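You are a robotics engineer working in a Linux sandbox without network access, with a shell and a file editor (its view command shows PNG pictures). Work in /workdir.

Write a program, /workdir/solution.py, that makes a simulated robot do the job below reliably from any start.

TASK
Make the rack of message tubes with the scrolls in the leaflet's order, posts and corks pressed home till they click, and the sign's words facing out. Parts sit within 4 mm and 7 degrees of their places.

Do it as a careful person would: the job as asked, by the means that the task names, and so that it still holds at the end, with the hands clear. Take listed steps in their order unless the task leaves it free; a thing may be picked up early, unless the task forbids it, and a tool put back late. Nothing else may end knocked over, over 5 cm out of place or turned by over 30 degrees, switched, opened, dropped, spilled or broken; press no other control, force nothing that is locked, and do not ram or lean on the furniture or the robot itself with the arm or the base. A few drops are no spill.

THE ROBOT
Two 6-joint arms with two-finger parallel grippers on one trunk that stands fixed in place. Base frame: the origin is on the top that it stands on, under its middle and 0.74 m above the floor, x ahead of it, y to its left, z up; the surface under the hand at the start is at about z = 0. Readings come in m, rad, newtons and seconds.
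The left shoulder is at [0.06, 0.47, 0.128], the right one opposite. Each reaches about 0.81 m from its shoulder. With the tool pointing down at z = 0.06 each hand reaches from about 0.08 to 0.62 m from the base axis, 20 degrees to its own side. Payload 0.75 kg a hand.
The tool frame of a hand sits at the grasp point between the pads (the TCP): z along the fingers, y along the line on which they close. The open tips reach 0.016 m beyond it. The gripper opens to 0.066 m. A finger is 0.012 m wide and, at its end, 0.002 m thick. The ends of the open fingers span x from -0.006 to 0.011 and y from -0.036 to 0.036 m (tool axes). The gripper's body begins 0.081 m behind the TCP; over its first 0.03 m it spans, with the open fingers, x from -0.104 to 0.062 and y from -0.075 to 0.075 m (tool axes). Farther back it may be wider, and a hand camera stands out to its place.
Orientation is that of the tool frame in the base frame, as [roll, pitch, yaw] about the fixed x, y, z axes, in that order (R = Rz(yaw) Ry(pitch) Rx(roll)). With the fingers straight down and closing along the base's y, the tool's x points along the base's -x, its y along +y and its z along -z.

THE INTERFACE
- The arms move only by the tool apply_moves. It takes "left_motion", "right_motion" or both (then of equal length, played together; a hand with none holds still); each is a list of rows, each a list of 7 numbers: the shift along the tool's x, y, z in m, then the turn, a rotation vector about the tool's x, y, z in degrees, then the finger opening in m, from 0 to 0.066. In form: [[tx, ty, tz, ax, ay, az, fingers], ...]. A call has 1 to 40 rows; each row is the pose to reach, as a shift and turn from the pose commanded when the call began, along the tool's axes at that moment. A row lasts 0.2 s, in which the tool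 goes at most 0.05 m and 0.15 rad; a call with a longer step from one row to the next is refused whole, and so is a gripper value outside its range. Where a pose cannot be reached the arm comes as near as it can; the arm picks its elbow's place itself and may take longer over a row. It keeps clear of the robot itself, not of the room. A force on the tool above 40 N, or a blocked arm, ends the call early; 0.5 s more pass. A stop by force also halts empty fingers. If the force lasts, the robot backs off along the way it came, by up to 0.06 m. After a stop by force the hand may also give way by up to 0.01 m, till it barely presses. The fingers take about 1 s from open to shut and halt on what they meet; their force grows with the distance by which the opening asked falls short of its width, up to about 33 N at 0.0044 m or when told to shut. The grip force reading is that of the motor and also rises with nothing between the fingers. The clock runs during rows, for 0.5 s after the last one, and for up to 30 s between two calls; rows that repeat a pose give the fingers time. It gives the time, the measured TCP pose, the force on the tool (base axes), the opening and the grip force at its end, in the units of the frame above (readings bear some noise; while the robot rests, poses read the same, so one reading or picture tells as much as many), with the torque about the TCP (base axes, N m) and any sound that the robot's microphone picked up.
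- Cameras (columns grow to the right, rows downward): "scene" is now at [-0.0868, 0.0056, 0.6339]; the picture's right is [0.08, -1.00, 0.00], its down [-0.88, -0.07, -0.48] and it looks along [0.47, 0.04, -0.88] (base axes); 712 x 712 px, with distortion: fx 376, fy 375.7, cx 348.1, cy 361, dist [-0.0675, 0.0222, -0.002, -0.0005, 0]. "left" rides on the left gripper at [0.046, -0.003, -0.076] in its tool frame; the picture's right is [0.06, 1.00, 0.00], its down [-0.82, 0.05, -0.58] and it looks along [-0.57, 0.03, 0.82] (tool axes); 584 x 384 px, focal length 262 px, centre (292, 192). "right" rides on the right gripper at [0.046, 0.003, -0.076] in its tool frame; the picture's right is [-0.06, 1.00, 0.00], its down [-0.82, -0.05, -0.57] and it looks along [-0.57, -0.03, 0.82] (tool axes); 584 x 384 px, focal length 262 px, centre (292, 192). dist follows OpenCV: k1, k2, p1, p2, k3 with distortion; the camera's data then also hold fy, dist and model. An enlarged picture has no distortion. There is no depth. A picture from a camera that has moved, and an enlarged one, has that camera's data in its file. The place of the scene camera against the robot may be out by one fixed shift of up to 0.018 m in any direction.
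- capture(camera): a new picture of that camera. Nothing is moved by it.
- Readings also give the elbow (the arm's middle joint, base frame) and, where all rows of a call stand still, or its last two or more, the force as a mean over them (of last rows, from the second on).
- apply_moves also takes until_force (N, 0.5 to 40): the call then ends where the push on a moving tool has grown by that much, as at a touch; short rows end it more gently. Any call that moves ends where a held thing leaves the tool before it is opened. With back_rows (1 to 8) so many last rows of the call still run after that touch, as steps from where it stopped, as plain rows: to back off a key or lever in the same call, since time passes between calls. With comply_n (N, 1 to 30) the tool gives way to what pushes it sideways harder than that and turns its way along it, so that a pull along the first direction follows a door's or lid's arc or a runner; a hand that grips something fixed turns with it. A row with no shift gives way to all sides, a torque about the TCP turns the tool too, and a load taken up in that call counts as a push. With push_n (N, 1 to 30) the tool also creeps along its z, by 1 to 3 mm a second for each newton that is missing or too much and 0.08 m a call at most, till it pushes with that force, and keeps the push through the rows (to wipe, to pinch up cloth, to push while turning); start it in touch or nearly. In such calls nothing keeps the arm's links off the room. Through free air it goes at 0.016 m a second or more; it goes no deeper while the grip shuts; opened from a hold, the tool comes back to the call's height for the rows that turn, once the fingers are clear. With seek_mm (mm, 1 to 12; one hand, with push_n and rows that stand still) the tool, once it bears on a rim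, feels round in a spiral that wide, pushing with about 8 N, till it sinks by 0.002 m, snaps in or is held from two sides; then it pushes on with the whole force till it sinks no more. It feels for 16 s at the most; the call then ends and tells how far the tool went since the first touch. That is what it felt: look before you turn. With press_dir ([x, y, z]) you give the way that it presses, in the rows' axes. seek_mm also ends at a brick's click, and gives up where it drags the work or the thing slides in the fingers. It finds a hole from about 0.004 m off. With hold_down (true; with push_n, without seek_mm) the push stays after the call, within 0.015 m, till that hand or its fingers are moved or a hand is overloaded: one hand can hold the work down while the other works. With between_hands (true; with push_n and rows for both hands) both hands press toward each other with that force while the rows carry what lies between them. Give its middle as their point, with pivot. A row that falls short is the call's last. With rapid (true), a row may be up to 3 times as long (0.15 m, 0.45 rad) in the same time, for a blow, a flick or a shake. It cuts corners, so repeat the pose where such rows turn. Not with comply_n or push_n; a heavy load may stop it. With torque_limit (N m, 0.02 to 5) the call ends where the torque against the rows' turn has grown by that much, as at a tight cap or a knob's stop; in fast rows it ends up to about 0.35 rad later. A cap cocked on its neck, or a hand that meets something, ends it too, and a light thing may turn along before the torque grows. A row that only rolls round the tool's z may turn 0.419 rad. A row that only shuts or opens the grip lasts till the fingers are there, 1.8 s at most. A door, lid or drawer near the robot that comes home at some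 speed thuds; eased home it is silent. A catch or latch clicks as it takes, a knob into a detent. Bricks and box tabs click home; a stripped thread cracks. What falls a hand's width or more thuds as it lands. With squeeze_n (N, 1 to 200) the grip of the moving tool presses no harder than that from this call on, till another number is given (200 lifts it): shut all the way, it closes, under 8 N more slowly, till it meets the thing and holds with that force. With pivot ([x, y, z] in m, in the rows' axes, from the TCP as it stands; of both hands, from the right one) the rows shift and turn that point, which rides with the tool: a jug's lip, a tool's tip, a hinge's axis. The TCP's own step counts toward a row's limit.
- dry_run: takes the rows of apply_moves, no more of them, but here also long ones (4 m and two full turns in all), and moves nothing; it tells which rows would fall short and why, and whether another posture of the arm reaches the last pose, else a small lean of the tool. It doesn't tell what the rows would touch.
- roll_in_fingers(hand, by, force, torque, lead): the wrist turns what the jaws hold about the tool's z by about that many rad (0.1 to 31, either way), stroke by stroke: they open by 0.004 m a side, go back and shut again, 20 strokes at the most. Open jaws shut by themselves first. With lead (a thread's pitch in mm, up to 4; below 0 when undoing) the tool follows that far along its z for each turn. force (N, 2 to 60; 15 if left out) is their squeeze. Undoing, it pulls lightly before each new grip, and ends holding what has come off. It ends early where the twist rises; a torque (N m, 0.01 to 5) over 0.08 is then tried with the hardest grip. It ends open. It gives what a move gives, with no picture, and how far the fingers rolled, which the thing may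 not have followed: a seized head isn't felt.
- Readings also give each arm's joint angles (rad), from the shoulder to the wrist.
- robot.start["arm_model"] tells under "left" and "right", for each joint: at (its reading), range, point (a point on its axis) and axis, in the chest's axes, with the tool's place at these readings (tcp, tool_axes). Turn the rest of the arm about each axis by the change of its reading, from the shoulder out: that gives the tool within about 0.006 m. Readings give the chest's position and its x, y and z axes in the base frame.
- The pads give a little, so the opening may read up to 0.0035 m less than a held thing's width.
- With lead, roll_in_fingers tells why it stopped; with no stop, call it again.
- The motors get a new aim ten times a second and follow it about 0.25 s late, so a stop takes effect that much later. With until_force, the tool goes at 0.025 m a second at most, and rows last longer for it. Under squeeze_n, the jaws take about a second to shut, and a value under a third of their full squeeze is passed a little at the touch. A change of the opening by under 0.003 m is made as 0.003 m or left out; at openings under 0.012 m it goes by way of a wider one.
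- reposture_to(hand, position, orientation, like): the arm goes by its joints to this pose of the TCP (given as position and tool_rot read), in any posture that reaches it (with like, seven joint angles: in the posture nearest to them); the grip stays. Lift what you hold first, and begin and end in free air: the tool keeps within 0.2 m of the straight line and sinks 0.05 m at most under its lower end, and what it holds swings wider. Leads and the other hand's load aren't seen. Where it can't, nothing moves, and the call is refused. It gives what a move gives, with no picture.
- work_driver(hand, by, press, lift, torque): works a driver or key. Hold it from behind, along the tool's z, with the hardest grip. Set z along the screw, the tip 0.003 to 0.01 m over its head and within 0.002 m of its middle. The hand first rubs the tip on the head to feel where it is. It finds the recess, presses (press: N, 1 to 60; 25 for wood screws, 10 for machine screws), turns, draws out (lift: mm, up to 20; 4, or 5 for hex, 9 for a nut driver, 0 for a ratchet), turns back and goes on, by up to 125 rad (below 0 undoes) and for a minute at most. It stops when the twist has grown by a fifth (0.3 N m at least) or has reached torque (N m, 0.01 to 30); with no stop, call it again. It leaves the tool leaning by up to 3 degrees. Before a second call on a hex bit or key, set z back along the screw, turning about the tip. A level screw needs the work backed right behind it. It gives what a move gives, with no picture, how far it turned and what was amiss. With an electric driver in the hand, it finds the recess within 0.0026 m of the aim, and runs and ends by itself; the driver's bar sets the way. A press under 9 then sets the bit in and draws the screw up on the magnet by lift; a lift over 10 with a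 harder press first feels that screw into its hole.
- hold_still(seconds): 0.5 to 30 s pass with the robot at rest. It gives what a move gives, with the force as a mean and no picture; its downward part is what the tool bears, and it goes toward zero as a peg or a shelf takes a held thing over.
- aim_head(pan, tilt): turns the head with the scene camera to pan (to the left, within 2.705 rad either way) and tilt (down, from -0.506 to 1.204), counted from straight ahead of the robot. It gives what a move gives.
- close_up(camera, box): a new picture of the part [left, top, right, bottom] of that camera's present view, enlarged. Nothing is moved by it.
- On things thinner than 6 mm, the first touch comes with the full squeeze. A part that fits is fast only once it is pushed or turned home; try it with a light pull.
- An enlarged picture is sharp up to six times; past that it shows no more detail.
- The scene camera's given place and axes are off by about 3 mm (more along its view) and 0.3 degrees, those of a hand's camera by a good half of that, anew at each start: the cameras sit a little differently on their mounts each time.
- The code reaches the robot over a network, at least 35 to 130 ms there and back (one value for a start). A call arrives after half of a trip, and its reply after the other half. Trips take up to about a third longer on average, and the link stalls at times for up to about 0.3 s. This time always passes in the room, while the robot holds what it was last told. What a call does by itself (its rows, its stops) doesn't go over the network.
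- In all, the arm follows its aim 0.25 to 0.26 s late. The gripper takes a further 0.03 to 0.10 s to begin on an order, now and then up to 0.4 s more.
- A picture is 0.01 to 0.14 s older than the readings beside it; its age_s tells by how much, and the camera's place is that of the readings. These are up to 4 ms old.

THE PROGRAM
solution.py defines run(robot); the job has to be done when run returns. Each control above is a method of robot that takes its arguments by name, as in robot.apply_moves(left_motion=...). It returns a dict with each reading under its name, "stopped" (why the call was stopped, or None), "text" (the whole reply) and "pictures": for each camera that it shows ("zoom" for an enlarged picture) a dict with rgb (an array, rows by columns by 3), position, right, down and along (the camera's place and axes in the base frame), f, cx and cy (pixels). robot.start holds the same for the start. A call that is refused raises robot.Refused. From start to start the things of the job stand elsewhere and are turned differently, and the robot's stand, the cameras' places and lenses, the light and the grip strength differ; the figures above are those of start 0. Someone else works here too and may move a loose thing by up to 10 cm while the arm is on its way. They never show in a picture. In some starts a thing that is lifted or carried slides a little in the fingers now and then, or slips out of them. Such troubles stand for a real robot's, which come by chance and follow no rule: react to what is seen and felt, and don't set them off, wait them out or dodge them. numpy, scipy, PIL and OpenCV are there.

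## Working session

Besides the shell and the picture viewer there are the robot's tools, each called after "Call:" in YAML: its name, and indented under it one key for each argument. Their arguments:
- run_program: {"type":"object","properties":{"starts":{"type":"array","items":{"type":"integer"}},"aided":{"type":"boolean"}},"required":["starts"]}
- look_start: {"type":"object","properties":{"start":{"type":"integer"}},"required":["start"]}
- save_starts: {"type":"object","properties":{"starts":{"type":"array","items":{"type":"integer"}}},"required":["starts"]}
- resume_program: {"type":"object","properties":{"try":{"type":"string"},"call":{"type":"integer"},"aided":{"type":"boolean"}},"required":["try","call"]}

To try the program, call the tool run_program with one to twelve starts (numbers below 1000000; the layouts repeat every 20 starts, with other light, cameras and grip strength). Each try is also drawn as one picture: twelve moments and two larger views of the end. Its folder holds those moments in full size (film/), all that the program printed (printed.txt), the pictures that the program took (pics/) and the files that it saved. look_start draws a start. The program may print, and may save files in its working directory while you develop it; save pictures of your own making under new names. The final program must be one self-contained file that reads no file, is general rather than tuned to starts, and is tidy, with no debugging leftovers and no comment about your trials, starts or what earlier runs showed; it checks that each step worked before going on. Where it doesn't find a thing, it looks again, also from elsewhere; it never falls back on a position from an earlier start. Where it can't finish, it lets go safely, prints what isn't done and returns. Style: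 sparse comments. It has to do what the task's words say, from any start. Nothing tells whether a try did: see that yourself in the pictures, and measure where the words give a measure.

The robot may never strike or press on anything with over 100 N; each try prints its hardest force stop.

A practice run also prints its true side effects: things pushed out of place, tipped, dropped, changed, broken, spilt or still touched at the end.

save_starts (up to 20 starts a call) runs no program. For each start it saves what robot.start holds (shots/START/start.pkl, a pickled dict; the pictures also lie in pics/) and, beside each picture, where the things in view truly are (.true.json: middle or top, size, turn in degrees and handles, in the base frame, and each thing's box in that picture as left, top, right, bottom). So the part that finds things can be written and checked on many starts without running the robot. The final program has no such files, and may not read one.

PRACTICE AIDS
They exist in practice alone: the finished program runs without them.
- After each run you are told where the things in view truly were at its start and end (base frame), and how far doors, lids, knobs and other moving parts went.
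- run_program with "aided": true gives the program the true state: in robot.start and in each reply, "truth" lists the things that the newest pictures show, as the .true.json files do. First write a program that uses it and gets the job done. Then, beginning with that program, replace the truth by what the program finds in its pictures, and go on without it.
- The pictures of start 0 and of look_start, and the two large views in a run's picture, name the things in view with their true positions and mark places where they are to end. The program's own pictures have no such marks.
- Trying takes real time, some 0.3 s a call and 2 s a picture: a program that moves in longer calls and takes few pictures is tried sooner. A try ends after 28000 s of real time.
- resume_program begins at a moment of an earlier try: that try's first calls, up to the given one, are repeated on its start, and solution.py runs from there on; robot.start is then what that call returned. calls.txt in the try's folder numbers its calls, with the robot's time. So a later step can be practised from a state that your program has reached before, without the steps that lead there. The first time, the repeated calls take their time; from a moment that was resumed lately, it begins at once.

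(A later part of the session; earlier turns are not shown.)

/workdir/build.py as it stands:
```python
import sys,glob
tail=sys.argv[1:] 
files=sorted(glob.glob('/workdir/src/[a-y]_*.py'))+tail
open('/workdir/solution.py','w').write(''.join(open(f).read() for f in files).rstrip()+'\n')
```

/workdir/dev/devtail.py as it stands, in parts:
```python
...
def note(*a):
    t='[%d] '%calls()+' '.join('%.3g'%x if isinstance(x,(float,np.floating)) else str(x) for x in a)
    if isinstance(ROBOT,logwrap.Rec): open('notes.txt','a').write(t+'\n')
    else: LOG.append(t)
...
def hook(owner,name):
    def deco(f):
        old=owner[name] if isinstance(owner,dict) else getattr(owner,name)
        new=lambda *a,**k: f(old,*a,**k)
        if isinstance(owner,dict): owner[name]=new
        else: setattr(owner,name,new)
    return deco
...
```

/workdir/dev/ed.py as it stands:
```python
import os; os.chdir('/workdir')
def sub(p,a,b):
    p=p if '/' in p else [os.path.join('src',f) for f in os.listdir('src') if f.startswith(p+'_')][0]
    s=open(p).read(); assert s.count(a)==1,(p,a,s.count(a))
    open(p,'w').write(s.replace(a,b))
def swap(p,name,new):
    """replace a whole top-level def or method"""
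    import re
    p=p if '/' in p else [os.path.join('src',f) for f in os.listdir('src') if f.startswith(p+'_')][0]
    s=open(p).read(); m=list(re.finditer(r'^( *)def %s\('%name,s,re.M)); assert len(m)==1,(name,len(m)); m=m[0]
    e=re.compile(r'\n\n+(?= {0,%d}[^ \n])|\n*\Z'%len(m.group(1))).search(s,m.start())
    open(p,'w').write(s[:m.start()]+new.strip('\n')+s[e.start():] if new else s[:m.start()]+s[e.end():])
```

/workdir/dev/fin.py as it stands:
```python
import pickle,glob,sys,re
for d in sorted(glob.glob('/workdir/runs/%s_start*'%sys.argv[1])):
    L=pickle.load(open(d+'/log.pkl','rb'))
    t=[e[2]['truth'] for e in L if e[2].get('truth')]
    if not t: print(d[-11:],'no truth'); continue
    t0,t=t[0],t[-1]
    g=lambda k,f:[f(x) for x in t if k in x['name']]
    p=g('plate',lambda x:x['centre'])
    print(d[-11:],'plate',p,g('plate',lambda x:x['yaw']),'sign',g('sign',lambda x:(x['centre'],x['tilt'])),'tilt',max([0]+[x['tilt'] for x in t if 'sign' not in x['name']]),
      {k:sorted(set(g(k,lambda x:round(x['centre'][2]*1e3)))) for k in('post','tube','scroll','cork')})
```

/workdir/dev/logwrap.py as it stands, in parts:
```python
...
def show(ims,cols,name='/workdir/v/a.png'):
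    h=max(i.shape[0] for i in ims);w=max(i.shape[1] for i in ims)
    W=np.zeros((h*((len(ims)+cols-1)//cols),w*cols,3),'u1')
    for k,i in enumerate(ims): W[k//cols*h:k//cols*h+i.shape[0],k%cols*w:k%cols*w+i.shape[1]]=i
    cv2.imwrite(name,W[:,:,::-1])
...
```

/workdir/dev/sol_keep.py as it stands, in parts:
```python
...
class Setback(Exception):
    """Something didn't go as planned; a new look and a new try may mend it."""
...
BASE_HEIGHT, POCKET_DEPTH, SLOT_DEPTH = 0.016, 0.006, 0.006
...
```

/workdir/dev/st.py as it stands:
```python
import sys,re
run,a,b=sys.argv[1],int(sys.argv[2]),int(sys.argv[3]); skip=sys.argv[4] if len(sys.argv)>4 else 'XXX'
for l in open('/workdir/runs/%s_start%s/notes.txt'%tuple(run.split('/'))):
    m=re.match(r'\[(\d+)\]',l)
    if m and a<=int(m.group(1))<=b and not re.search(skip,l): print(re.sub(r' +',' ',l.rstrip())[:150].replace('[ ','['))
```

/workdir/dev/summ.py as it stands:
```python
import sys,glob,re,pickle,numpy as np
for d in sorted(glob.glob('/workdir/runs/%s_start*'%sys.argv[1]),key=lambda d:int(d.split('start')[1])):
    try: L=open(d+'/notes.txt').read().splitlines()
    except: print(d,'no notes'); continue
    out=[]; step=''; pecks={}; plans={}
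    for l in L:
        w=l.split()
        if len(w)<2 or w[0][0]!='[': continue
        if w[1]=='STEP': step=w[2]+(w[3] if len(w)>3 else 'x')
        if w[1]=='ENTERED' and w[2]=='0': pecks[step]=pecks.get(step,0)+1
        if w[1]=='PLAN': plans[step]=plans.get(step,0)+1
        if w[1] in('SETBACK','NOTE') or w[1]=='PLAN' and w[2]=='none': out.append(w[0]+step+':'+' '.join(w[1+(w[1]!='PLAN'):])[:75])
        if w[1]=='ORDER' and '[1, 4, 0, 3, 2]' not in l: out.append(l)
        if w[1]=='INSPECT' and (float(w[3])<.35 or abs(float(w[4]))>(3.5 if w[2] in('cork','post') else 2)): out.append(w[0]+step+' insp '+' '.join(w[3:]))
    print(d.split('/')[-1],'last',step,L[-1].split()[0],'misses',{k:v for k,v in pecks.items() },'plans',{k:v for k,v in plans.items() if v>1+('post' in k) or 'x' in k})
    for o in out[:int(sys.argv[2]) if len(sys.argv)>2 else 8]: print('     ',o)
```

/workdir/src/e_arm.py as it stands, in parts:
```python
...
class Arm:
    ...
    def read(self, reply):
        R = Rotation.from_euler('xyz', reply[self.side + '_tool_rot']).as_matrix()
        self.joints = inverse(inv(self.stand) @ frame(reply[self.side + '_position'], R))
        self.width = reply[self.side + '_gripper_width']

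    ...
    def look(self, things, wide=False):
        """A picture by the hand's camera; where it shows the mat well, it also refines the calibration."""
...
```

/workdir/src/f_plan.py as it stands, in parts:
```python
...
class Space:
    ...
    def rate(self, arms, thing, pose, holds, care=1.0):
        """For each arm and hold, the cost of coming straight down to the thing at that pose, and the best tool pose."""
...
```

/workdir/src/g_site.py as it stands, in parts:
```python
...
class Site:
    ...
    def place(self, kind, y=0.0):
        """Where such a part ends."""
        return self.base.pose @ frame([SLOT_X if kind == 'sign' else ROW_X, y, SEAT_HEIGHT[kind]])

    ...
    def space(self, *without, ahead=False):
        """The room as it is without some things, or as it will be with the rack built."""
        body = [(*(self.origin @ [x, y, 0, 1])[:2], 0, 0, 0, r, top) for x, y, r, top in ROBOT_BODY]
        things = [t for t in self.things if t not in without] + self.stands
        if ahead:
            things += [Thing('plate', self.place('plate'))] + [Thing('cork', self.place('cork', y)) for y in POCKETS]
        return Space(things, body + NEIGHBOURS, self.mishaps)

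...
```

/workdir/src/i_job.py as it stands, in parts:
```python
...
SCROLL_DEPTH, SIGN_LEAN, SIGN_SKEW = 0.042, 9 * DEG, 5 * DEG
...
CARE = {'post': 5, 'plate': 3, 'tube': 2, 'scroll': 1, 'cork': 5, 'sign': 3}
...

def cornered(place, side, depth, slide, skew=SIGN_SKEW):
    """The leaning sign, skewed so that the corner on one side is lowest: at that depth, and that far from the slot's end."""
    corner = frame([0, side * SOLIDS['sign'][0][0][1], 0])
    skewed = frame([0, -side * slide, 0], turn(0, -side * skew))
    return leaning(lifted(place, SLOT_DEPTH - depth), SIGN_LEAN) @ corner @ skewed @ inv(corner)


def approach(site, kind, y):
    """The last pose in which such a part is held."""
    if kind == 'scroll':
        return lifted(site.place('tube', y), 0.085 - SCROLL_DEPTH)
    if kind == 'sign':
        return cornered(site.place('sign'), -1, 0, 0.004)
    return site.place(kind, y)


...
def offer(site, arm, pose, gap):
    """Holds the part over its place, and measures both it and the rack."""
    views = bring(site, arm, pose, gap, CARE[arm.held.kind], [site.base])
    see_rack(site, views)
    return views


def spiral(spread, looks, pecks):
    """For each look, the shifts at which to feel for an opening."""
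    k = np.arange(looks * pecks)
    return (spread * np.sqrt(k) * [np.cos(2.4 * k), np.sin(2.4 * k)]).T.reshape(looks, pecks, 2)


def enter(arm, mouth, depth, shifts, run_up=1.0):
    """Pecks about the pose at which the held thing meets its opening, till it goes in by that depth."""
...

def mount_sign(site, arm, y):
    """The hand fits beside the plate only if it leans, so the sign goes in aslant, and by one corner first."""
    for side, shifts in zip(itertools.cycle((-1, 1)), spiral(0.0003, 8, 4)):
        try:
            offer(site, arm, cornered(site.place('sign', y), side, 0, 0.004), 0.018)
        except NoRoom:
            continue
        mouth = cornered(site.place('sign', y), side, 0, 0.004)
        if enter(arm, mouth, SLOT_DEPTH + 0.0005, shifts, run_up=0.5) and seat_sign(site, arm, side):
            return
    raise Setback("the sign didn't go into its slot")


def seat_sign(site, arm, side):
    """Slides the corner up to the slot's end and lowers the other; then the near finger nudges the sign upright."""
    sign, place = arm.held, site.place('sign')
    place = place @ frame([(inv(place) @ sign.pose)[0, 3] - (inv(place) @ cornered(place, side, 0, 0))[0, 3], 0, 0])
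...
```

Call:
run_program:
  starts: [67,73,74,78,79,80,81,82]
  aided: true

```text
start 67: the program ran to its end; ended at 1186 s after 860 calls; force stops 0; side effects: none; picture: runs/038_start67/film.png
truly, at the start (base frame, m): rack top plate middle [0.27, 0.015, 0.021], turned -90.0 degrees; message tube middle [0.339, 0.27, 0.053], turned -133.0 degrees; pink message scroll middle [0.437, -0.292, 0.046], turned -90.0 degrees; message tube middle [0.52, 0.361, 0.053], turned -81.0 degrees; yellow message scroll middle [0.437, -0.151, 0.046], turned -90.0 degrees; message tube middle [0.316, 0.362, 0.053], turned -112.0 degrees; green message scroll middle [0.437, -0.339, 0.046], turned -90.0 degrees; message tube middle [0.437, 0.225, 0.056], turned -90.0 degrees; blue message scroll middle [0.437, -0.198, 0.046], turned -90.0 degrees; message tube middle [0.502, -0.125, 0.053], turned -70.0 degrees; purple message scroll middle [0.437, -0.245, 0.046], turned -90.0 degrees; rack sign middle [0.27, -0.225, 0.025], turned -90.0 degrees; rack post middle [0.25, 0.367, 0.019], turned -153.0 degrees; rack post middle [0.2, 0.294, 0.017], turned 146.0 degrees; cork stopper middle [0.476, 0.279, 0.021], turned 155.0 degrees; cork stopper middle [0.567, 0.274, 0.011], turned 63.0 degrees
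truly, at the end (base frame, m): rack top plate middle [0.388, 0.011, 0.069], turned -89.0 degrees; message tube middle [0.387, 0.012, 0.063], turned -154.0 degrees; pink message scroll middle [0.385, 0.092, 0.057], turned 61.0 degrees; message tube middle [0.387, -0.029, 0.063], turned -131.0 degrees; yellow message scroll middle [0.386, 0.052, 0.057], turned -59.0 degrees; message tube middle [0.386, 0.093, 0.063], turned -143.0 degrees; green message scroll middle [0.386, 0.012, 0.057], turned -48.0 degrees; message tube middle [0.387, 0.051, 0.063], turned -109.0 degrees; blue message scroll middle [0.387, -0.031, 0.057], turned -45.0 degrees; message tube middle [0.387, -0.069, 0.063], turned -59.0 degrees; purple message scroll middle [0.388, -0.07, 0.057], turned -80.0 degrees; rack sign middle [0.353, 0.011, 0.035], turned -89.0 degrees; rack post middle [0.388, -0.099, 0.051], turned 88.0 degrees; rack post middle [0.386, 0.121, 0.051], turned -85.0 degrees; cork stopper middle [0.387, 0.051, 0.107], turned 95.0 degrees; cork stopper middle [0.387, -0.069, 0.107], turned 122.0 degrees
setback: the sign didn't go into its slot

start 73: the program ran to its end; ended at 921 s after 645 calls; force stops 0; side effects: none; picture: runs/038_start73/film.png
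truly, at the start (base frame, m): rack top plate middle [0.27, -0.035, 0.021], turned -90.0 degrees; message tube middle [0.512, 0.26, 0.053], turned -117.0 degrees; pink message scroll middle [0.437, -0.342, 0.046], turned -90.0 degrees; message tube middle [0.387, 0.346, 0.053], turned 104.0 degrees; yellow message scroll middle [0.437, -0.201, 0.046], turned -90.0 degrees; message tube middle [0.334, 0.316, 0.053], turned 161.0 degrees; green message scroll middle [0.437, -0.389, 0.046], turned -90.0 degrees; message tube middle [0.498, 0.09, 0.053], turned 21.0 degrees; blue message scroll middle [0.437, -0.248, 0.046], turned -90.0 degrees; message tube middle [0.395, 0.147, 0.053], turned -18.0 degrees; purple message scroll middle [0.437, -0.295, 0.046], turned -90.0 degrees; rack sign middle [0.27, -0.275, 0.025], turned -90.0 degrees; rack post middle [0.31, 0.176, 0.019], turned 72.0 degrees; rack post middle [0.168, -0.063, 0.009], turned 44.0 degrees; cork stopper middle [0.479, 0.36, 0.021], turned 80.0 degrees; cork stopper middle [0.508, 0.211, 0.021], turned 152.0 degrees
truly, at the end (base frame, m): rack top plate middle [0.389, -0.035, 0.069], turned -90.0 degrees; message tube middle [0.389, -0.075, 0.063], turned -165.0 degrees; pink message scroll middle [0.389, 0.046, 0.057], turned -36.0 degrees; message tube middle [0.388, 0.045, 0.063], turned 63.0 degrees; yellow message scroll middle [0.388, 0.006, 0.057], turned -49.0 degrees; message tube middle [0.388, 0.005, 0.063], turned 129.0 degrees; green message scroll middle [0.39, -0.034, 0.057], turned -64.0 degrees; message tube middle [0.389, -0.114, 0.063], turned 9.0 degrees; blue message scroll middle [0.389, -0.073, 0.057], turned -89.0 degrees; message tube middle [0.388, -0.035, 0.063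], turned -39.0 degrees; purple message scroll middle [0.388, -0.114, 0.057], turned -80.0 degrees; rack sign middle [0.355, -0.035, 0.035], turned -90.0 degrees; rack post middle [0.388, 0.075, 0.051], turned -116.0 degrees; rack post middle [0.388, -0.145, 0.051], turned -145.0 degrees; cork stopper middle [0.389, -0.114, 0.107], turned -11.0 degrees; cork stopper middle [0.388, 0.045, 0.107], turned 141.0 degrees

start 74: the program ran to its end; ended at 937 s after 669 calls; force stops 0; side effects: none; picture: runs/038_start74/film.png
truly, at the start (base frame, m): rack top plate middle [0.27, -0.035, 0.021], turned -90.0 degrees; message tube middle [0.363, 0.263, 0.053], turned 83.0 degrees; pink message scroll middle [0.437, -0.342, 0.046], turned -90.0 degrees; message tube middle [0.336, 0.201, 0.053], turned -121.0 degrees; yellow message scroll middle [0.437, -0.201, 0.046], turned -90.0 degrees; message tube middle [0.497, 0.24, 0.053], turned 37.0 degrees; green message scroll middle [0.437, -0.389, 0.046], turned -90.0 degrees; message tube middle [0.505, 0.147, 0.053], turned 39.0 degrees; blue message scroll middle [0.437, -0.248, 0.046], turned -90.0 degrees; message tube middle [0.501, -0.078, 0.053], turned 175.0 degrees; purple message scroll middle [0.437, -0.295, 0.046], turned -90.0 degrees; rack sign middle [0.27, -0.275, 0.025], turned -90.0 degrees; rack post middle [0.24, 0.133, 0.019], turned 116.0 degrees; rack post middle [0.178, 0.061, 0.009], turned 167.0 degrees; cork stopper middle [0.503, 0.358, 0.021], turned -151.0 degrees; cork stopper middle [0.39, 0.348, 0.021], turned -84.0 degrees
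truly, at the end (base frame, m): rack top plate middle [0.389, -0.038, 0.069], turned -90.0 degrees; message tube middle [0.39, 0.003, 0.063], turned 62.0 degrees; pink message scroll middle [0.388, 0.044, 0.057], turned -39.0 degrees; message tube middle [0.39, -0.038, 0.063], turned -141.0 degrees; yellow message scroll middle [0.389, 0.004, 0.057], turned -47.0 degrees; message tube middle [0.388, 0.043, 0.063], turned 18.0 degrees; green message scroll middle [0.391, -0.038, 0.057], turned -72.0 degrees; message tube middle [0.39, -0.078, 0.063], turned 9.0 degrees; blue message scroll middle [0.39, -0.078, 0.057], turned -60.0 degrees; message tube middle [0.39, -0.117, 0.063], turned -174.0 degrees; purple message scroll middle [0.389, -0.117, 0.057], turned -83.0 degrees; rack sign middle [0.356, -0.038, 0.035], turned -90.0 degrees; rack post middle [0.388, 0.073, 0.051], turned 35.0 degrees; rack post middle [0.39, -0.147, 0.051], turned 16.0 degrees; cork stopper middle [0.388, 0.043, 0.107], turned 180.0 degrees; cork stopper middle [0.39, 0.003, 0.107], turned -123.0 degrees

start 78: the program ran to its end; ended at 835 s after 651 calls; force stops 0; side effects: none; picture: runs/038_start78/film.png
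truly, at the start (base frame, m): rack top plate middle [0.22, 0.015, 0.021], turned -90.0 degrees; message tube middle [0.434, 0.363, 0.053], turned 150.0 degrees; pink message scroll middle [0.387, -0.292, 0.046], turned -90.0 degrees; message tube middle [0.29, 0.307, 0.053], turned 58.0 degrees; yellow message scroll middle [0.387, -0.151, 0.046], turned -90.0 degrees; message tube middle [0.352, 0.27, 0.053], turned 57.0 degrees; green message scroll middle [0.387, -0.339, 0.046], turned -90.0 degrees; message tube middle [0.305, 0.182, 0.053], turned 116.0 degrees; blue message scroll middle [0.387, -0.198, 0.046], turned -90.0 degrees; message tube middle [0.428, 0.216, 0.053], turned 106.0 degrees; purple message scroll middle [0.387, -0.245, 0.046], turned -90.0 degrees; rack sign middle [0.22, -0.225, 0.025], turned -90.0 degrees; rack post middle [0.146, 0.307, 0.016], turned 143.0 degrees; rack post middle [0.167, 0.052, 0.019], turned -165.0 degrees; cork stopper middle [0.379, 0.425, 0.011], turned 48.0 degrees; cork stopper middle [0.269, 0.251, 0.021], turned -124.0 degrees
truly, at the end (base frame, m): rack top plate middle [0.338, 0.015, 0.069], turned -90.0 degrees; message tube middle [0.337, 0.094, 0.063], turned 110.0 degrees; pink message scroll middle [0.335, 0.096, 0.057], turned -60.0 degrees; message tube middle [0.337, 0.015, 0.063], turned 27.0 degrees; yellow message scroll middle [0.337, 0.054, 0.057], turned -60.0 degrees; message tube middle [0.337, 0.055, 0.063], turned 11.0 degrees; green message scroll middle [0.338, 0.014, 0.057], turned -49.0 degrees; message tube middle [0.339, -0.065, 0.063], turned 107.0 degrees; blue message scroll middle [0.335, -0.026, 0.057], turned -86.0 degrees; message tube middle [0.337, -0.025, 0.063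], turned 78.0 degrees; purple message scroll middle [0.338, -0.065, 0.057], turned -96.0 degrees; rack sign middle [0.304, 0.014, 0.035], turned -90.0 degrees; rack post middle [0.338, 0.124, 0.051], turned -14.0 degrees; rack post middle [0.338, -0.096, 0.051], turned 136.0 degrees; cork stopper middle [0.337, 0.015, 0.107], turned 61.0 degrees; cork stopper middle [0.337, 0.094, 0.107], turned -121.0 degrees

start 79: the program ran to its end; ended at 841 s after 630 calls; force stops 0; side effects: none; picture: runs/038_start79/film.png
truly, at the start (base frame, m): rack top plate middle [0.27, 0.015, 0.021], turned -90.0 degrees; message tube middle [0.321, 0.412, 0.053], turned 175.0 degrees; pink message scroll middle [0.437, -0.292, 0.046], turned -90.0 degrees; message tube middle [0.364, 0.253, 0.053], turned 73.0 degrees; yellow message scroll middle [0.437, -0.151, 0.046], turned -90.0 degrees; message tube middle [0.394, 0.316, 0.053], turned 6.0 degrees; green message scroll middle [0.437, -0.339, 0.046], turned -90.0 degrees; message tube middle [0.476, 0.081, 0.053], turned 39.0 degrees; blue message scroll middle [0.437, -0.198, 0.046], turned -90.0 degrees; message tube middle [0.472, 0.128, 0.053], turned 169.0 degrees; purple message scroll middle [0.437, -0.245, 0.046], turned -90.0 degrees; rack sign middle [0.27, -0.225, 0.025], turned -90.0 degrees; rack post middle [0.262, 0.254, 0.019], turned -156.0 degrees; rack post middle [0.226, 0.25, 0.019], turned 0.0 degrees; cork stopper middle [0.521, 0.365, 0.021], turned 136.0 degrees; cork stopper middle [0.502, 0.286, 0.021], turned 18.0 degrees
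truly, at the end (base frame, m): rack top plate middle [0.386, 0.012, 0.069], turned -90.0 degrees; message tube middle [0.385, -0.068, 0.063], turned 122.0 degrees; pink message scroll middle [0.386, 0.09, 0.057], turned 60.0 degrees; message tube middle [0.385, -0.029, 0.063], turned 44.0 degrees; yellow message scroll middle [0.385, 0.051, 0.057], turned -60.0 degrees; message tube middle [0.385, 0.012, 0.063], turned -34.0 degrees; green message scroll middle [0.385, 0.011, 0.057], turned -47.0 degrees; message tube middle [0.386, 0.091, 0.063], turned 17.0 degrees; blue message scroll middle [0.384, -0.029, 0.057], turned -44.0 degrees; message tube middle [0.385, 0.052, 0.063], turned 169.0 degrees; purple message scroll middle [0.384, -0.068, 0.057], turned -94.0 degrees; rack sign middle [0.352, 0.012, 0.035], turned -90.0 degrees; rack post middle [0.386, 0.122, 0.051], turned -56.0 degrees; rack post middle [0.386, -0.098, 0.051], turned 81.0 degrees; cork stopper middle [0.386, 0.091, 0.107], turned 97.0 degrees; cork stopper middle [0.385, 0.052, 0.107], turned -23.0 degrees

start 80: the program ran to its end; ended at 844 s after 620 calls; force stops 0; side effects: none; picture: runs/038_start80/film.png
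truly, at the start (base frame, m): rack top plate middle [0.27, 0.015, 0.021], turned -90.0 degrees; message tube middle [0.475, 0.343, 0.053], turned 100.0 degrees; pink message scroll middle [0.437, -0.292, 0.046], turned -90.0 degrees; message tube middle [0.507, 0.474, 0.012], turned -176.0 degrees; yellow message scroll middle [0.437, -0.151, 0.046], turned -90.0 degrees; message tube middle [0.396, 0.298, 0.053], turned 178.0 degrees; green message scroll middle [0.437, -0.339, 0.046], turned -90.0 degrees; message tube middle [0.509, 0.118, 0.053], turned 161.0 degrees; blue message scroll middle [0.437, -0.198, 0.046], turned -90.0 degrees; message tube middle [0.481, 0.172, 0.053], turned -111.0 degrees; purple message scroll middle [0.437, -0.245, 0.046], turned -90.0 degrees; rack sign middle [0.27, -0.225, 0.025], turned -90.0 degrees; rack post middle [0.185, 0.107, 0.011], turned -71.0 degrees; rack post middle [0.27, 0.388, 0.019], turned 162.0 degrees; cork stopper middle [0.389, 0.345, 0.021], turned -18.0 degrees; cork stopper middle [0.514, 0.279, 0.021], turned 39.0 degrees
truly, at the end (base frame, m): rack top plate middle [0.387, 0.018, 0.069], turned -90.0 degrees; message tube middle [0.386, 0.057, 0.063], turned 59.0 degrees; pink message scroll middle [0.384, 0.098, 0.057], turned 61.0 degrees; message tube middle [0.386, 0.098, 0.063], turned 11.0 degrees; yellow message scroll middle [0.386, 0.058, 0.057], turned -58.0 degrees; message tube middle [0.387, 0.018, 0.063], turned 149.0 degrees; green message scroll middle [0.387, 0.018, 0.057], turned -41.0 degrees; message tube middle [0.388, -0.023, 0.063], turned 141.0 degrees; blue message scroll middle [0.387, -0.023, 0.057], turned -44.0 degrees; message tube middle [0.387, -0.063,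 0.063], turned -140.0 degrees; purple message scroll middle [0.387, -0.064, 0.057], turned -78.0 degrees; rack sign middle [0.353, 0.017, 0.035], turned -90.0 degrees; rack post middle [0.386, 0.127, 0.051], turned -25.0 degrees; rack post middle [0.388, -0.093, 0.051], turned 126.0 degrees; cork stopper middle [0.386, 0.058, 0.107], turned -79.0 degrees; cork stopper middle [0.386, 0.098, 0.107], turned 29.0 degrees

start 81: the program ran to its end; ended at 924 s after 670 calls; force stops 0; side effects: none; picture: runs/038_start81/film.png
truly, at the start (base frame, m): rack top plate middle [0.27, 0.015, 0.021], turned -90.0 degrees; message tube middle [0.371, 0.306, 0.053], turned -169.0 degrees; pink message scroll middle [0.437, -0.292, 0.046], turned -90.0 degrees; message tube middle [0.489, 0.397, 0.053], turned 82.0 degrees; yellow message scroll middle [0.437, -0.151, 0.046], turned -90.0 degrees; message tube middle [0.351, 0.247, 0.053], turned 26.0 degrees; green message scroll middle [0.437, -0.339, 0.046], turned -90.0 degrees; message tube middle [0.483, 0.153, 0.053], turned 164.0 degrees; blue message scroll middle [0.437, -0.198, 0.046], turned -90.0 degrees; message tube middle [0.5, 0.091, 0.053], turned 12.0 degrees; purple message scroll middle [0.437, -0.245, 0.046], turned -90.0 degrees; rack sign middle [0.27, -0.225, 0.025], turned -90.0 degrees; rack post middle [0.277, 0.167, 0.019], turned 40.0 degrees; rack post middle [0.268, 0.213, 0.019], turned 153.0 degrees; cork stopper middle [0.501, 0.347, 0.021], turned 47.0 degrees; cork stopper middle [0.351, 0.386, 0.021], turned 54.0 degrees
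truly, at the end (base frame, m): rack top plate middle [0.388, 0.013, 0.069], turned -90.0 degrees; message tube middle [0.389, -0.027, 0.063], turned 161.0 degrees; pink message scroll middle [0.388, 0.092, 0.057], turned 60.0 degrees; message tube middle [0.388, 0.052, 0.063], turned 43.0 degrees; yellow message scroll middle [0.387, 0.054, 0.057], turned -59.0 degrees; message tube middle [0.388, 0.012, 0.063], turned 7.0 degrees; green message scroll middle [0.389, 0.014, 0.057], turned -52.0 degrees; message tube middle [0.389, -0.068, 0.063], turned 145.0 degrees; blue message scroll middle [0.389, -0.028, 0.057], turned -42.0 degrees; message tube middle [0.388, 0.092, 0.063], turned -5.0 degrees; purple message scroll middle [0.388, -0.068, 0.057], turned -80.0 degrees; rack sign middle [0.354, 0.012, 0.035], turned -90.0 degrees; rack post middle [0.387, 0.122, 0.051], turned -4.0 degrees; rack post middle [0.389, -0.098, 0.051], turned 137.0 degrees; cork stopper middle [0.388, 0.052, 0.107], turned -4.0 degrees; cork stopper middle [0.388, 0.092, 0.107], turned 43.0 degrees

start 82: the program ran to its end; ended at 969 s after 681 calls; force stops 0; side effects: none; picture: runs/038_start82/film.png
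truly, at the start (base frame, m): rack top plate middle [0.27, 0.015, 0.021], turned -90.0 degrees; message tube middle [0.393, 0.255, 0.053], turned 24.0 degrees; pink message scroll middle [0.437, -0.292, 0.046], turned -90.0 degrees; message tube middle [0.493, 0.249, 0.053], turned 39.0 degrees; yellow message scroll middle [0.437, -0.151, 0.046], turned -90.0 degrees; message tube middle [0.379, 0.465, 0.012], turned -1.0 degrees; green message scroll middle [0.437, -0.339, 0.046], turned -90.0 degrees; message tube middle [0.497, 0.142, 0.053], turned -62.0 degrees; blue message scroll middle [0.437, -0.198, 0.046], turned -90.0 degrees; message tube middle [0.483, -0.015, 0.053], turned -2.0 degrees; purple message scroll middle [0.437, -0.245, 0.046], turned -90.0 degrees; rack sign middle [0.27, -0.225, 0.025], turned -90.0 degrees; rack post middle [0.217, -0.036, 0.019], turned -6.0 degrees; rack post middle [0.192, 0.014, 0.014], turned -150.0 degrees; cork stopper middle [0.51, 0.402, 0.021], turned 40.0 degrees; cork stopper middle [0.386, 0.334, 0.021], turned 17.0 degrees
truly, at the end (base frame, m): rack top plate middle [0.388, 0.017, 0.069], turned -90.0 degrees; message tube middle [0.388, -0.023, 0.063], turned -6.0 degrees; pink message scroll middle [0.389, 0.095, 0.057], turned 60.0 degrees; message tube middle [0.387, 0.017, 0.063], turned 0.0 degrees; yellow message scroll middle [0.391, 0.057, 0.057], turned -57.0 degrees; message tube middle [0.387, 0.095, 0.063], turned -176.0 degrees; green message scroll middle [0.388, 0.018, 0.057], turned -42.0 degrees; message tube middle [0.388, 0.057, 0.063], turned -79.0 degrees; blue message scroll middle [0.39, -0.021, 0.057], turned -114.0 degrees; message tube middle [0.388, -0.064, 0.063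], turned -2.0 degrees; purple message scroll middle [0.388, -0.063, 0.057], turned -94.0 degrees; rack sign middle [0.354, 0.016, 0.035], turned -90.0 degrees; rack post middle [0.387, 0.126, 0.051], turned -96.0 degrees; rack post middle [0.388, -0.094, 0.051], turned 74.0 degrees; cork stopper middle [0.387, 0.095, 0.107], turned -9.0 degrees; cork stopper middle [0.388, 0.057, 0.107], turned -34.0 degrees
```

```bash
cd /workdir; cp solution.py dev/sol037.py; python3 dev/fin.py 038 | cut -c1-200; python3 dev/summ.py 038 | cut -c1-300
```

```text
038_start67 plate [[0.388, 0.011, 0.069]] [-89.0] sign [([0.353, 0.011, 0.035], 0)] tilt 0 {'post': [51], 'tube': [63], 'scroll': [57], 'cork': [107]}
038_start73 plate [[0.389, -0.035, 0.069]] [-90.0] sign [([0.355, -0.035, 0.035], 0)] tilt 0 {'post': [51], 'tube': [63], 'scroll': [57], 'cork': [107]}
038_start74 plate [[0.389, -0.038, 0.069]] [-90.0] sign [([0.356, -0.038, 0.035], 0)] tilt 0 {'post': [51], 'tube': [63], 'scroll': [57], 'cork': [107]}
038_start78 plate [[0.338, 0.015, 0.069]] [-90.0] sign [([0.304, 0.014, 0.035], 0)] tilt 0 {'post': [51], 'tube': [63], 'scroll': [57], 'cork': [107]}
038_start79 plate [[0.386, 0.012, 0.069]] [-90.0] sign [([0.352, 0.012, 0.035], 0)] tilt 0 {'post': [51], 'tube': [63], 'scroll': [57], 'cork': [107]}
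038_start80 plate [[0.387, 0.018, 0.069]] [-90.0] sign [([0.353, 0.017, 0.035], 0)] tilt 0 {'post': [51], 'tube': [63], 'scroll': [57], 'cork': [107]}
038_start81 plate [[0.388, 0.013, 0.069]] [-90.0] sign [([0.354, 0.012, 0.035], 0)] tilt 0 {'post': [51], 'tube': [63], 'scroll': [57], 'cork': [107]}
038_start82 plate [[0.388, 0.017, 0.069]] [-90.0] sign [([0.354, 0.016, 0.035], 0)] tilt 0 {'post': [51], 'tube': [63], 'scroll': [57], 'cork': [107]}
038_start67 last 20sign [857] misses {'20sign': 4} plans {'2post': 3, '19cork': 2, '20sign': 3}
      [655]20sign:no room for the right hand with the sign
      [678]20sign:no room for the right hand with the sign
      [697]20sign:no room for the right hand with the sign
      [734]20sign:the sign didn't go into its slot
      [772]20sign:PLAN none sign
038_start73 last 20sign [642] misses {} plans {'19cork': 2}
038_start74 last 20sign [666] misses {'2post': 2} plans {'19cork': 3}
      [335]11scroll insp 0 -0.524
038_start78 last 20sign [651] misses {} plans {'3x': 1}
      [645]20sign insp 0 32.9
038_start79 last 20sign [627] misses {} plans {}
038_start80 last 20sign [617] misses {} plans {'9tube': 2}
038_start81 last 20sign [667] misses {'20sign': 1} plans {'1post': 3, '3x': 1}
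      [615]20sign:no room for the right hand with the sign
      [631]20sign:no room for the right hand with the sign
038_start82 last 20sign [678] misses {} plans {'2post': 3, '19cork': 3}
```

```bash
cd /workdir; python3 dev/st.py 038/67 625 860 'r12|r5 |peck' | cut -c1-130 | awk '{print}' | head -130
```

```text
[625] bear 8 [-0.2 -1.3 -0.9 -6.7 2. 0.1] F [-1.7, -2.7, 8.9]
[626] bear 13 [-0.5 -1.7 -1.6 -10.2 4.1 1.3] F [4.5, 4.8, 19.0]
[627] bear 16 [-0.8 -2. -2.6 -10.9 5.4 0.5] F [8.9, 11.3, 25.2] snap
[630] grip 35 34.9
[630] STEP 20 sign 0
[630] PLAN sign cost 5.97 right from [-95.1 -239.9 25. ] up 1.0 pitch 0 goal cpu 0.0
[633] fit sign r7 [0.2 -0.6 0. 0.3 -0.5 -4.8] 0.887
[636] sink 1 [-0.6 0.3 0.4 -1.3 5.6 2.4] push 1.9 snap
[637] grip 0 4
[642] fit sign r4 [-1.2 0.9 -0.7 -9.5 3. -0.5] 0.633
[642] ENTER sign right tilt 10
[646] sink 1 [-1.2 0.4 2.4 0. -1.5 2.4] push 3.5 snap
[649] sink 2 [0.4 2.2 4.7 4.2 -4.3 2.3] push 5.8 snap
[652] sink 2 [1.8 -0.2 4. 2.2 -4.4 0.2] push 5.4 snap
[655] sink 2 [0.3 1.9 3.9 2.3 -5.4 4.2] push 4.3 snap
[655] ENTERED 0
[655] SETBACK no room for the right hand with the sign
[659] fit sign r4 [0. -1.4 -0.5 -6.6 1.9 -5.1] 0.559
[659] ENTER sign right tilt 10
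[664] sink 2 [2. 0.6 2.9 -0.1 0.1 -3.3] push 3.9 snap
[667] sink 2 [-1.5 1.2 2.6 -2. -1.9 -0.6] push 3.1 snap
[670] sink 2 [1.6 -0.8 2.4 0. -2. 1.3] push 3.1 snap
[673] sink 2 [-1.1 0.9 0.5 -6.1 -0.3 1.7] push 1.6 snap
[673] ENTERED 1
[678] sink 2 [1.3 -0.7 5.3 -0.1 -3.7 -3.2] push 5.1 snap
[678] SETBACK no room for the right hand with the sign
[682] fit sign r4 [0.4 0.2 0.2 -3. -4. -8.5] 0.768
[682] ENTER sign right tilt 14
[687] sink 2 [1.3 2.5 2.2 5.3 -3.6 5.5] push 4.9 snap
[690] sink 2 [-1.4 0.2 2.2 2. -0.7 1. ] push 3.2 snap
[693] sink 2 [1.1 -1.8 2.1 1.8 1.1 -2.7] push 3.2 snap
[697] sink 3 [-0.8 2.3 2.1 0. -1.8 1. ] push 4.3 snap
[697] ENTERED 0
[697] SETBACK no room for the right hand with the sign
[701] fit sign r4 [0.1 -0.7 -0.3 -3.9 -3. -4.2] 0.593
[701] ENTER sign right tilt 14
[705] sink 1 [1.4 2.7 5.2 6.9 -1.9 -0.8] push 4.0 snap
[708] sink 2 [-0.9 1.4 2.6 4.1 -4.1 2.6] push 3.5 snap
[711] sink 2 [1.5 -0.5 3. 1.7 -0.4 -4.4] push 4.2 snap
[714] sink 2 [-1.4 2.8 3.3 1.8 -2.2 -0.8] push 3.8 snap
[714] ENTERED 0
[719] fit sign r4 [-0.4 -0.6 -0.6 -6. 6.3 9.5] 0.572
[719] ENTER sign right tilt 10
[724] sink 2 [1.2 -2.1 1.7 -1.9 -4.6 -3.1] push 3.9 snap
[728] sink 3 [-0.2 1.2 -0.9 -3.2 0.1 4.6] push 1.9 snap
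[728] ENTERED 1
[734] sink 3 [1.7 5. 4.9 10.2 -3.4 2.2] push 6.0 snap
[734] SETBACK the sign didn't go into its slot
[734] RECOVER
[772] SURVEY
[772] PLAN none sign
[776] fit sign r4 [0.5 0.4 0.8 -1.8 -8.4 0.2] 0.873
[778] sink 1 [0.2 -1.1 3.6 -1.6 -0.7 3.2] push 3.1 snap
[778] LETGO sign [0. 0. -0.4]
[780] grip 12.5 13
[781] PLAN sign cost 2.5 left from [-129.8 -1.1 30.8] up 1.0 pitch 12 goal cpu 0.0
[785] fit sign r7 [0. -3.8 0. -0.1 -0.1 15.2] 0.684
[788] sink 1 [1.2 -0.1 -1.1 -1. -2. -1. ] push -1.8 snap
[789] grip 0 3.8
[794] fit sign r4 [0.5 1.2 0.1 2.7 -0.2 -1.5] 0.42
[794] ENTER sign left tilt 12
[802] sink 5 [0.8 -1.1 0.6 -2.9 -2.4 1.3] push 3.1 snap
[802] ENTERED 1
[807] sink 2 [2.9 -3.8 7.1 -12.6 -5.2 -2.5] push 5.8 snap
[811] fit sign r4 [0.1 0. 0.1 12.6 -9.6 1.4] 0.802
[811] ENTER sign left tilt 27
[815] sink 1 [0.4 -1.7 4.3 -9.2 -5.3 -1.9] push 3.7 snap
[818] sink 2 [0.9 -1.9 4.7 -7.9 0.1 0.1] push 6.2 snap
[820] sink 1 [-0.1 -0.2 4.5 -9. -0.8 -0.2] push 3.2 snap
[823] sink 2 [-0.2 -2.6 4.2 -13.1 -2.3 -3.3] push 5.6 snap
[823] ENTERED 0
[828] fit sign r4 [0. 0.5 -0.8 9.5 1.4 -10.5] 0.414
[828] ENTER sign left tilt 19
[835] sink 4 [0.9 0.3 0.4 -1.4 -0.1 1.3] push 2.6 snap
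[835] ENTERED 1
[847] sink 9 [0.8 -1.8 0.8 -5.9 0.1 0.9] push 5.7 snap
[849] grip 12.5 12.6
[850] LETGO sign [13.4 -0.3 1.1]
[852] grip 12.5 12.8
[855] INSPECT sign 1 0.37
[855] RECOVER
[857] grip 20.8 20.9
```

```bash
cd /workdir; python3 dev/st.py 038/67 640 729 'r5 |ENTER|SETB' | cut -c1-100 | head -70; python3 - <<'E'
import sys; sys.path.insert(0,'/workdir/dev'); import logwrap,cv2
ims=[]
for n in (642,659,682,701,719,794):
    a=cv2.imread('runs/038_start67/o%04d.jpg'%n)[:,:,::-1]; s=cv2.imread('runs/038_start67/o%04ds.jpg'%n)[:,:,::-1]
    ims+=[a[:,92:492], cv2.resize(s,(400,400),interpolation=cv2.INTER_AREA)[:384]]
logwrap.show(ims,4)
E
```

```text
[642] fit sign r4 [-1.2 0.9 -0.7 -9.5 3. -0.5] 0.633
[642] fit sign r12 [0.2 0.1 -1.2 -10.5 -0.3 -2. ] 0.644
[643] peck [0.7 -0.6 -0. -3.1 0.5 -7.9] push -1.9
[644] peck [1.2 -0.5 -0.7 -1. 0.3 -0.6] push -1.5
[645] peck [-0.3 0.1 1.1 0. -1.4 -3.1] push 0.6
[646] sink 1 [-1.2 0.4 2.4 0. -1.5 2.4] push 3.5 snap
[647] peck [1.8 0.9 2.7 6.1 -3.1 -4.6] push 0.8
[649] sink 2 [0.4 2.2 4.7 4.2 -4.3 2.3] push 5.8 snap
[650] peck [1.8 -0.1 1. 0.1 -1.5 -1.9] push -0.7
[652] sink 2 [1.8 -0.2 4. 2.2 -4.4 0.2] push 5.4 snap
[653] peck [0.9 1.5 0.9 2.1 -1.5 3.1] push -1.7
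[655] sink 2 [0.3 1.9 3.9 2.3 -5.4 4.2] push 4.3 snap
[659] fit sign r4 [0. -1.4 -0.5 -6.6 1.9 -5.1] 0.559
[659] fit sign r12 [0.1 0. -0.4 -74.8 0.9 -11.9] 0.689
[660] peck [1.6 -1.9 -4.5 -7.2 0.7 -6.9] push -3.2
[661] peck [0.1 0.2 0.6 -0.1 0.1 -0.8] push -0.3
[662] peck [1.9 -0.3 2.5 3.1 -3.6 -7.1] push 1.4
[664] sink 2 [2. 0.6 2.9 -0.1 0.1 -3.3] push 3.9 snap
[665] peck [1.1 0.3 0.2 0.1 -2.8 -4.9] push -0.8
[667] sink 2 [-1.5 1.2 2.6 -2. -1.9 -0.6] push 3.1 snap
[668] peck [2.5 -0.5 0.5 1.1 -2. -2.9] push -0.6
[670] sink 2 [1.6 -0.8 2.4 0. -2. 1.3] push 3.1 snap
[671] peck [-0. 0.9 0.8 -0.1 0.1 -2.2] push -1.1
[673] sink 2 [-1.1 0.9 0.5 -6.1 -0.3 1.7] push 1.6 snap
[678] sink 2 [1.3 -0.7 5.3 -0.1 -3.7 -3.2] push 5.1 snap
[682] fit sign r4 [0.4 0.2 0.2 -3. -4. -8.5] 0.768
[682] fit sign r12 [-0. -0. 0.2 -3.3 -4. -1.4] 0.759
[683] peck [1.3 -0.8 1.3 0.2 -3.6 -8. ] push 1.2
[684] peck [0.6 0.6 1. 2. -0.7 -3.2] push -0.2
[685] peck [1.9 0.4 2.6 2.2 -2.8 -2.7] push 0.1
[687] sink 2 [1.3 2.5 2.2 5.3 -3.6 5.5] push 4.9 snap
[688] peck [0.5 0.7 0.3 1.9 -0.7 -4.2] push -0.7
[690] sink 2 [-1.4 0.2 2.2 2. -0.7 1. ] push 3.2 snap
[691] peck [1.9 -0.1 -0.6 4. -0.7 -6.1] push -0.4
[693] sink 2 [1.1 -1.8 2.1 1.8 1.1 -2.7] push 3.2 snap
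[694] peck [-0.6 0.2 0.6 -0.3 3. 1.1] push -0.2
[697] sink 3 [-0.8 2.3 2.1 0. -1.8 1. ] push 4.3 snap
[701] fit sign r4 [0.1 -0.7 -0.3 -3.9 -3. -4.2] 0.593
[701] fit sign r12 [-0.2 -0.8 1.3 -74.4 -2.1 -12.1] 0.705
[702] peck [-0.1 -0.9 -3.3 -1.5 2.1 2.5] push -1.2
[703] peck [0.7 0.4 0.1 -1.3 0.3 4.1] push -1.6
[704] peck [0.9 0.3 3.4 5.7 -0.1 2.4] push 2.2
[705] sink 1 [1.4 2.7 5.2 6.9 -1.9 -0.8] push 4.0 snap
[706] peck [0. 1.6 1.1 0.4 2.4 4.9] push -2.0
[708] sink 2 [-0.9 1.4 2.6 4.1 -4.1 2.6] push 3.5 snap
[709] peck [0.6 -0. 0.6 0.5 1.4 -1.7] push -0.3
[711] sink 2 [1.5 -0.5 3. 1.7 -0.4 -4.4] push 4.2 snap
[712] peck [-0.8 2. 1.1 -1.1 -2.5 3.4] push -1.5
[714] sink 2 [-1.4 2.8 3.3 1.8 -2.2 -0.8] push 3.8 snap
[719] fit sign r4 [-0.4 -0.6 -0.6 -6. 6.3 9.5] 0.572
[719] fit sign r12 [0.1 -0.5 -0.1 -81.3 5.7 -12.8] 0.717
[720] peck [1.2 -0. -1.5 -1.3 2.4 -1.7] push -2.7
[721] peck [0.5 1. -0.1 1.9 -1.3 -1.4] push -1.1
[722] peck [2.2 1. 1.5 4. -2.2 -4.1] push -1.1
[724] sink 2 [1.2 -2.1 1.7 -1.9 -4.6 -3.1] push 3.9 snap
[725] peck [0.6 0.6 1. -0. -1.6 1.5] push -0.7
[728] sink 3 [-0.2 1.2 -0.9 -3.2 0.1 4.6] push 1.9 snap
```

View /workdir/v/a.png

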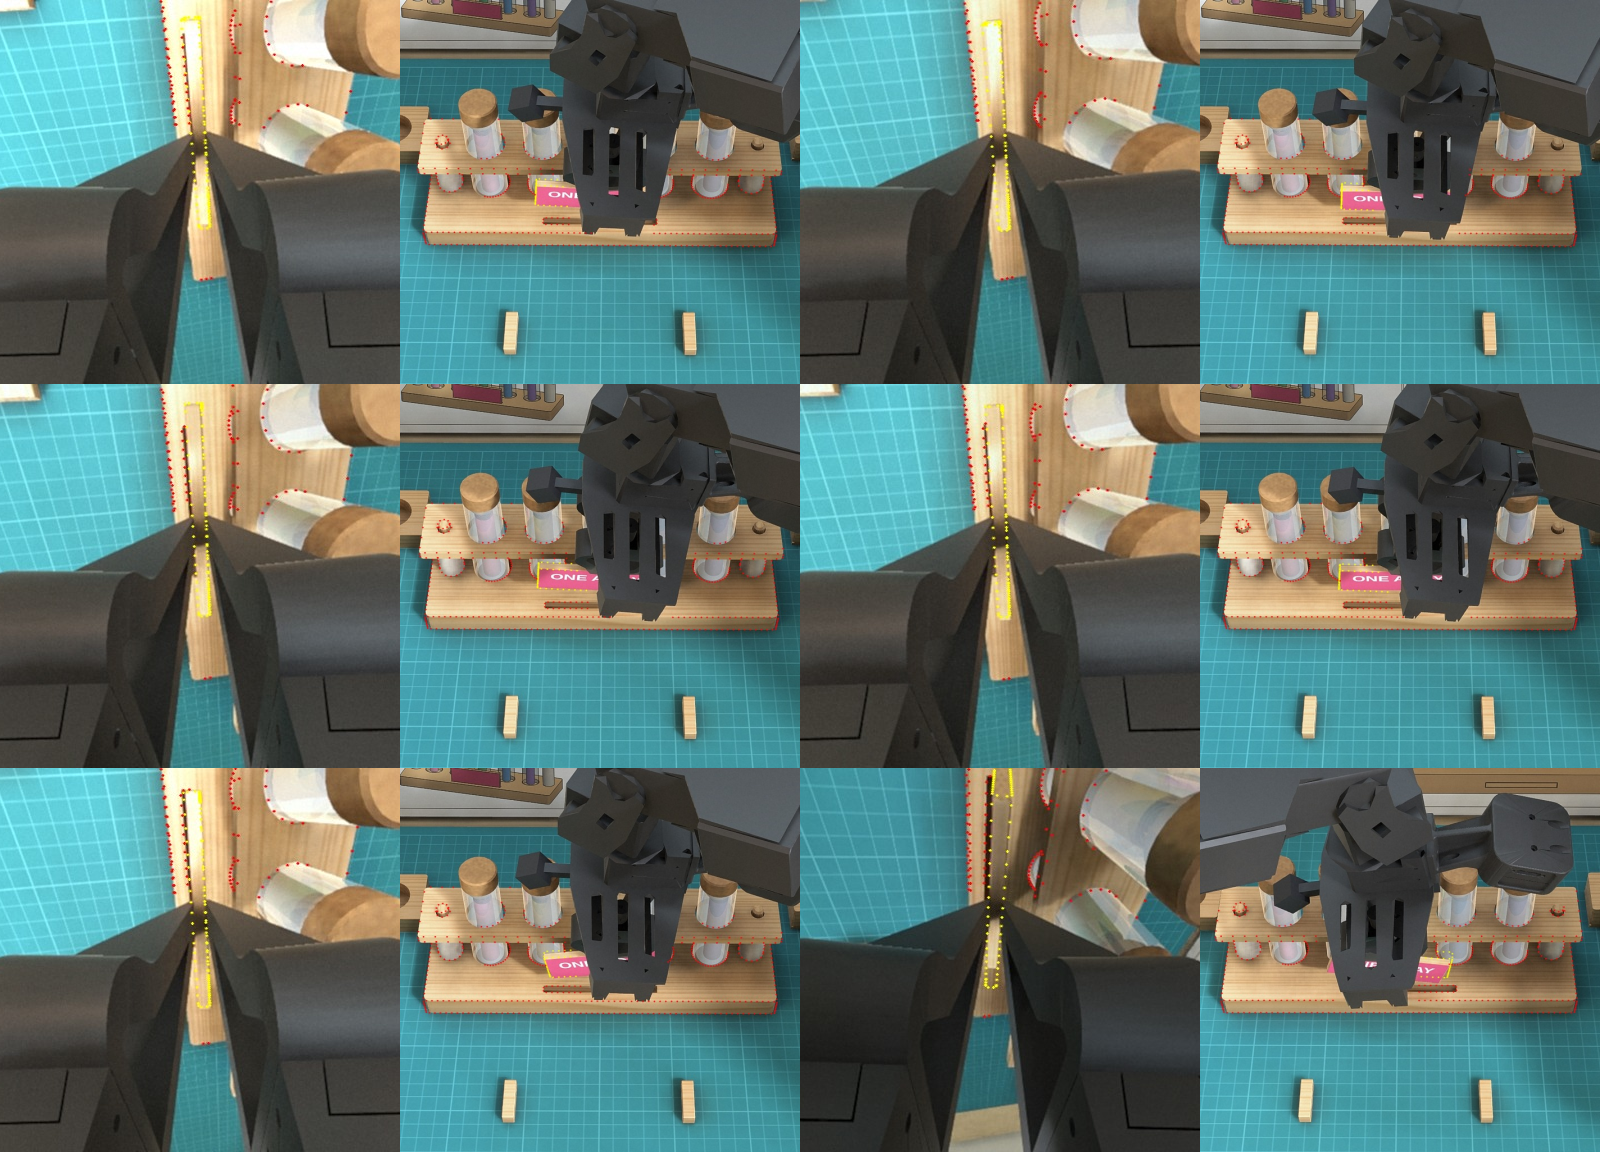

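```bash
cd /workdir; cat dev/looptail.py; python3 - <<'E'
exec(open('/workdir/dev/ed.py').read())
swap('i','mount_sign','''
def mount_sign(site, arm, y):
    """The hand fits beside the plate only if it leans, so the sign goes in aslant, and by one corner first."""
    sign = arm.held

    def cost(side):
        return site.space(sign).rate([arm], sign, cornered(site.place('sign'), side), sign.seat[None], CARE['sign'])[0].item()

    # A miss turns the sign in the fingers, so each peck needs a new look.
    for shifts in spiral(0.0003, 12, 1):
        offer(site, arm, cornered(site.place('sign'), min(-1, 1, key=cost)), 0.018)
        side = min(-1, 1, key=cost)
        if enter(arm, cornered(site.place('sign'), side), SLOT_DEPTH + 0.0005, shifts, 0.5) and seat_sign(site, arm, side):
            return
    raise Setback("the sign didn't go into its slot")
''')
sub('i','def cornered(place, side, depth, slide, skew=SIGN_SKEW):','def cornered(place, side, depth=0.0, slide=0.004, skew=SIGN_SKEW):')
sub('i',"cornered(site.place('sign'), -1, 0, 0.004)","cornered(site.place('sign'), -1)")
E
ls runs/038_start{67,81}/state20* runs/037_start{61,65}/state20* runs/035_start71/state20* | tee dev/resume.txt; python3 build.py dev/devtail.py dev/looptail.py
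```

```text
FORCE=[0]
@hook(G,'inspect')
def _(old,s,part,y):
    r=old(s,part,y)
    t=[x for x in ROBOT.truth if 'sign' in x['name']]; p=[x for x in ROBOT.truth if 'plate' in x['name']][0]
    note('TRUE',*([(np.array(t[0]['centre'])-[p['centre'][0]-.034,p['centre'][1],.035])*1e3,t[0]['tilt']] if t else []),p['centre'])
    FORCE[0]+=1
    return (r[0],0.01) if FORCE[0]<=6 else r
runs/035_start71/state20_630.pkl
runs/037_start61/state20_640.pkl
runs/037_start65/state20_795.pkl
runs/038_start67/state20_630.pkl
runs/038_start81/state20_596.pkl
```

```bash
cd /workdir; cat > dev/looptail2.py <<'E'


N=[0]
@hook(G,'seat_sign')
def _(old,site,arm,side):
    N[0]+=1
    if N[0]>7: return old(site,arm,side)
    g=arm.grip
    class X(Exception): pass
    def no(*a,**k): raise X()
    arm.grip=no
    try: r=old(site,arm,side)
    except X: r=True
    del arm.grip
    note('SEATED',side,int(r)); return False
E
python3 build.py dev/devtail.py dev/looptail2.py
```

```text
(no output)
```

Call:
resume_program:
  try: "038_start67"
  call: 630
  aided: true

```text
start 67: the program ran to its end; ended at 860 s after 0 calls; force stops 0; side effects: none; picture: runs/039_start67/film.png
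truly, at the start (base frame, m): rack top plate middle [0.27, 0.015, 0.021], turned -90.0 degrees; message tube middle [0.339, 0.27, 0.053], turned -133.0 degrees; pink message scroll middle [0.437, -0.292, 0.046], turned -90.0 degrees; message tube middle [0.52, 0.361, 0.053], turned -81.0 degrees; yellow message scroll middle [0.437, -0.151, 0.046], turned -90.0 degrees; message tube middle [0.316, 0.362, 0.053], turned -112.0 degrees; green message scroll middle [0.437, -0.339, 0.046], turned -90.0 degrees; message tube middle [0.437, 0.225, 0.056], turned -90.0 degrees; blue message scroll middle [0.437, -0.198, 0.046], turned -90.0 degrees; message tube middle [0.502, -0.125, 0.053], turned -70.0 degrees; purple message scroll middle [0.437, -0.245, 0.046], turned -90.0 degrees; rack sign middle [0.27, -0.225, 0.025], turned -90.0 degrees; rack post middle [0.25, 0.367, 0.019], turned -153.0 degrees; rack post middle [0.2, 0.294, 0.017], turned 146.0 degrees; cork stopper middle [0.476, 0.279, 0.021], turned 155.0 degrees; cork stopper middle [0.567, 0.274, 0.011], turned 63.0 degrees
truly, at the end (base frame, m): rack top plate middle [0.386, 0.016, 0.069], turned -90.0 degrees; message tube middle [0.386, 0.016, 0.063], turned -154.0 degrees; pink message scroll middle [0.385, 0.096, 0.057], turned 60.0 degrees; message tube middle [0.386, -0.024, 0.063], turned -132.0 degrees; yellow message scroll middle [0.386, 0.056, 0.057], turned -59.0 degrees; message tube middle [0.386, 0.097, 0.063], turned -143.0 degrees; green message scroll middle [0.385, 0.017, 0.057], turned -48.0 degrees; message tube middle [0.386, 0.056, 0.063], turned -110.0 degrees; blue message scroll middle [0.386, -0.027, 0.057], turned -45.0 degrees; message tube middle [0.385, -0.064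, 0.063], turned -60.0 degrees; purple message scroll middle [0.386, -0.066, 0.057], turned -81.0 degrees; rack sign middle [0.27, -0.225, 0.025], turned -90.0 degrees; rack post middle [0.386, -0.094, 0.051], turned 87.0 degrees; rack post middle [0.387, 0.126, 0.051], turned -86.0 degrees; cork stopper middle [0.386, 0.056, 0.107], turned 94.0 degrees; cork stopper middle [0.385, -0.064, 0.107], turned 121.0 degrees
CRASH FileNotFoundError(2, 'No such file or directory')
```

```bash
cd /workdir; python3 dev/st.py 039/67 0 900 'r5 |grip' | cut -c1-90 | sed 's/ snap//' | head -120
```

```text
[0] Traceback (most recent call last):
```

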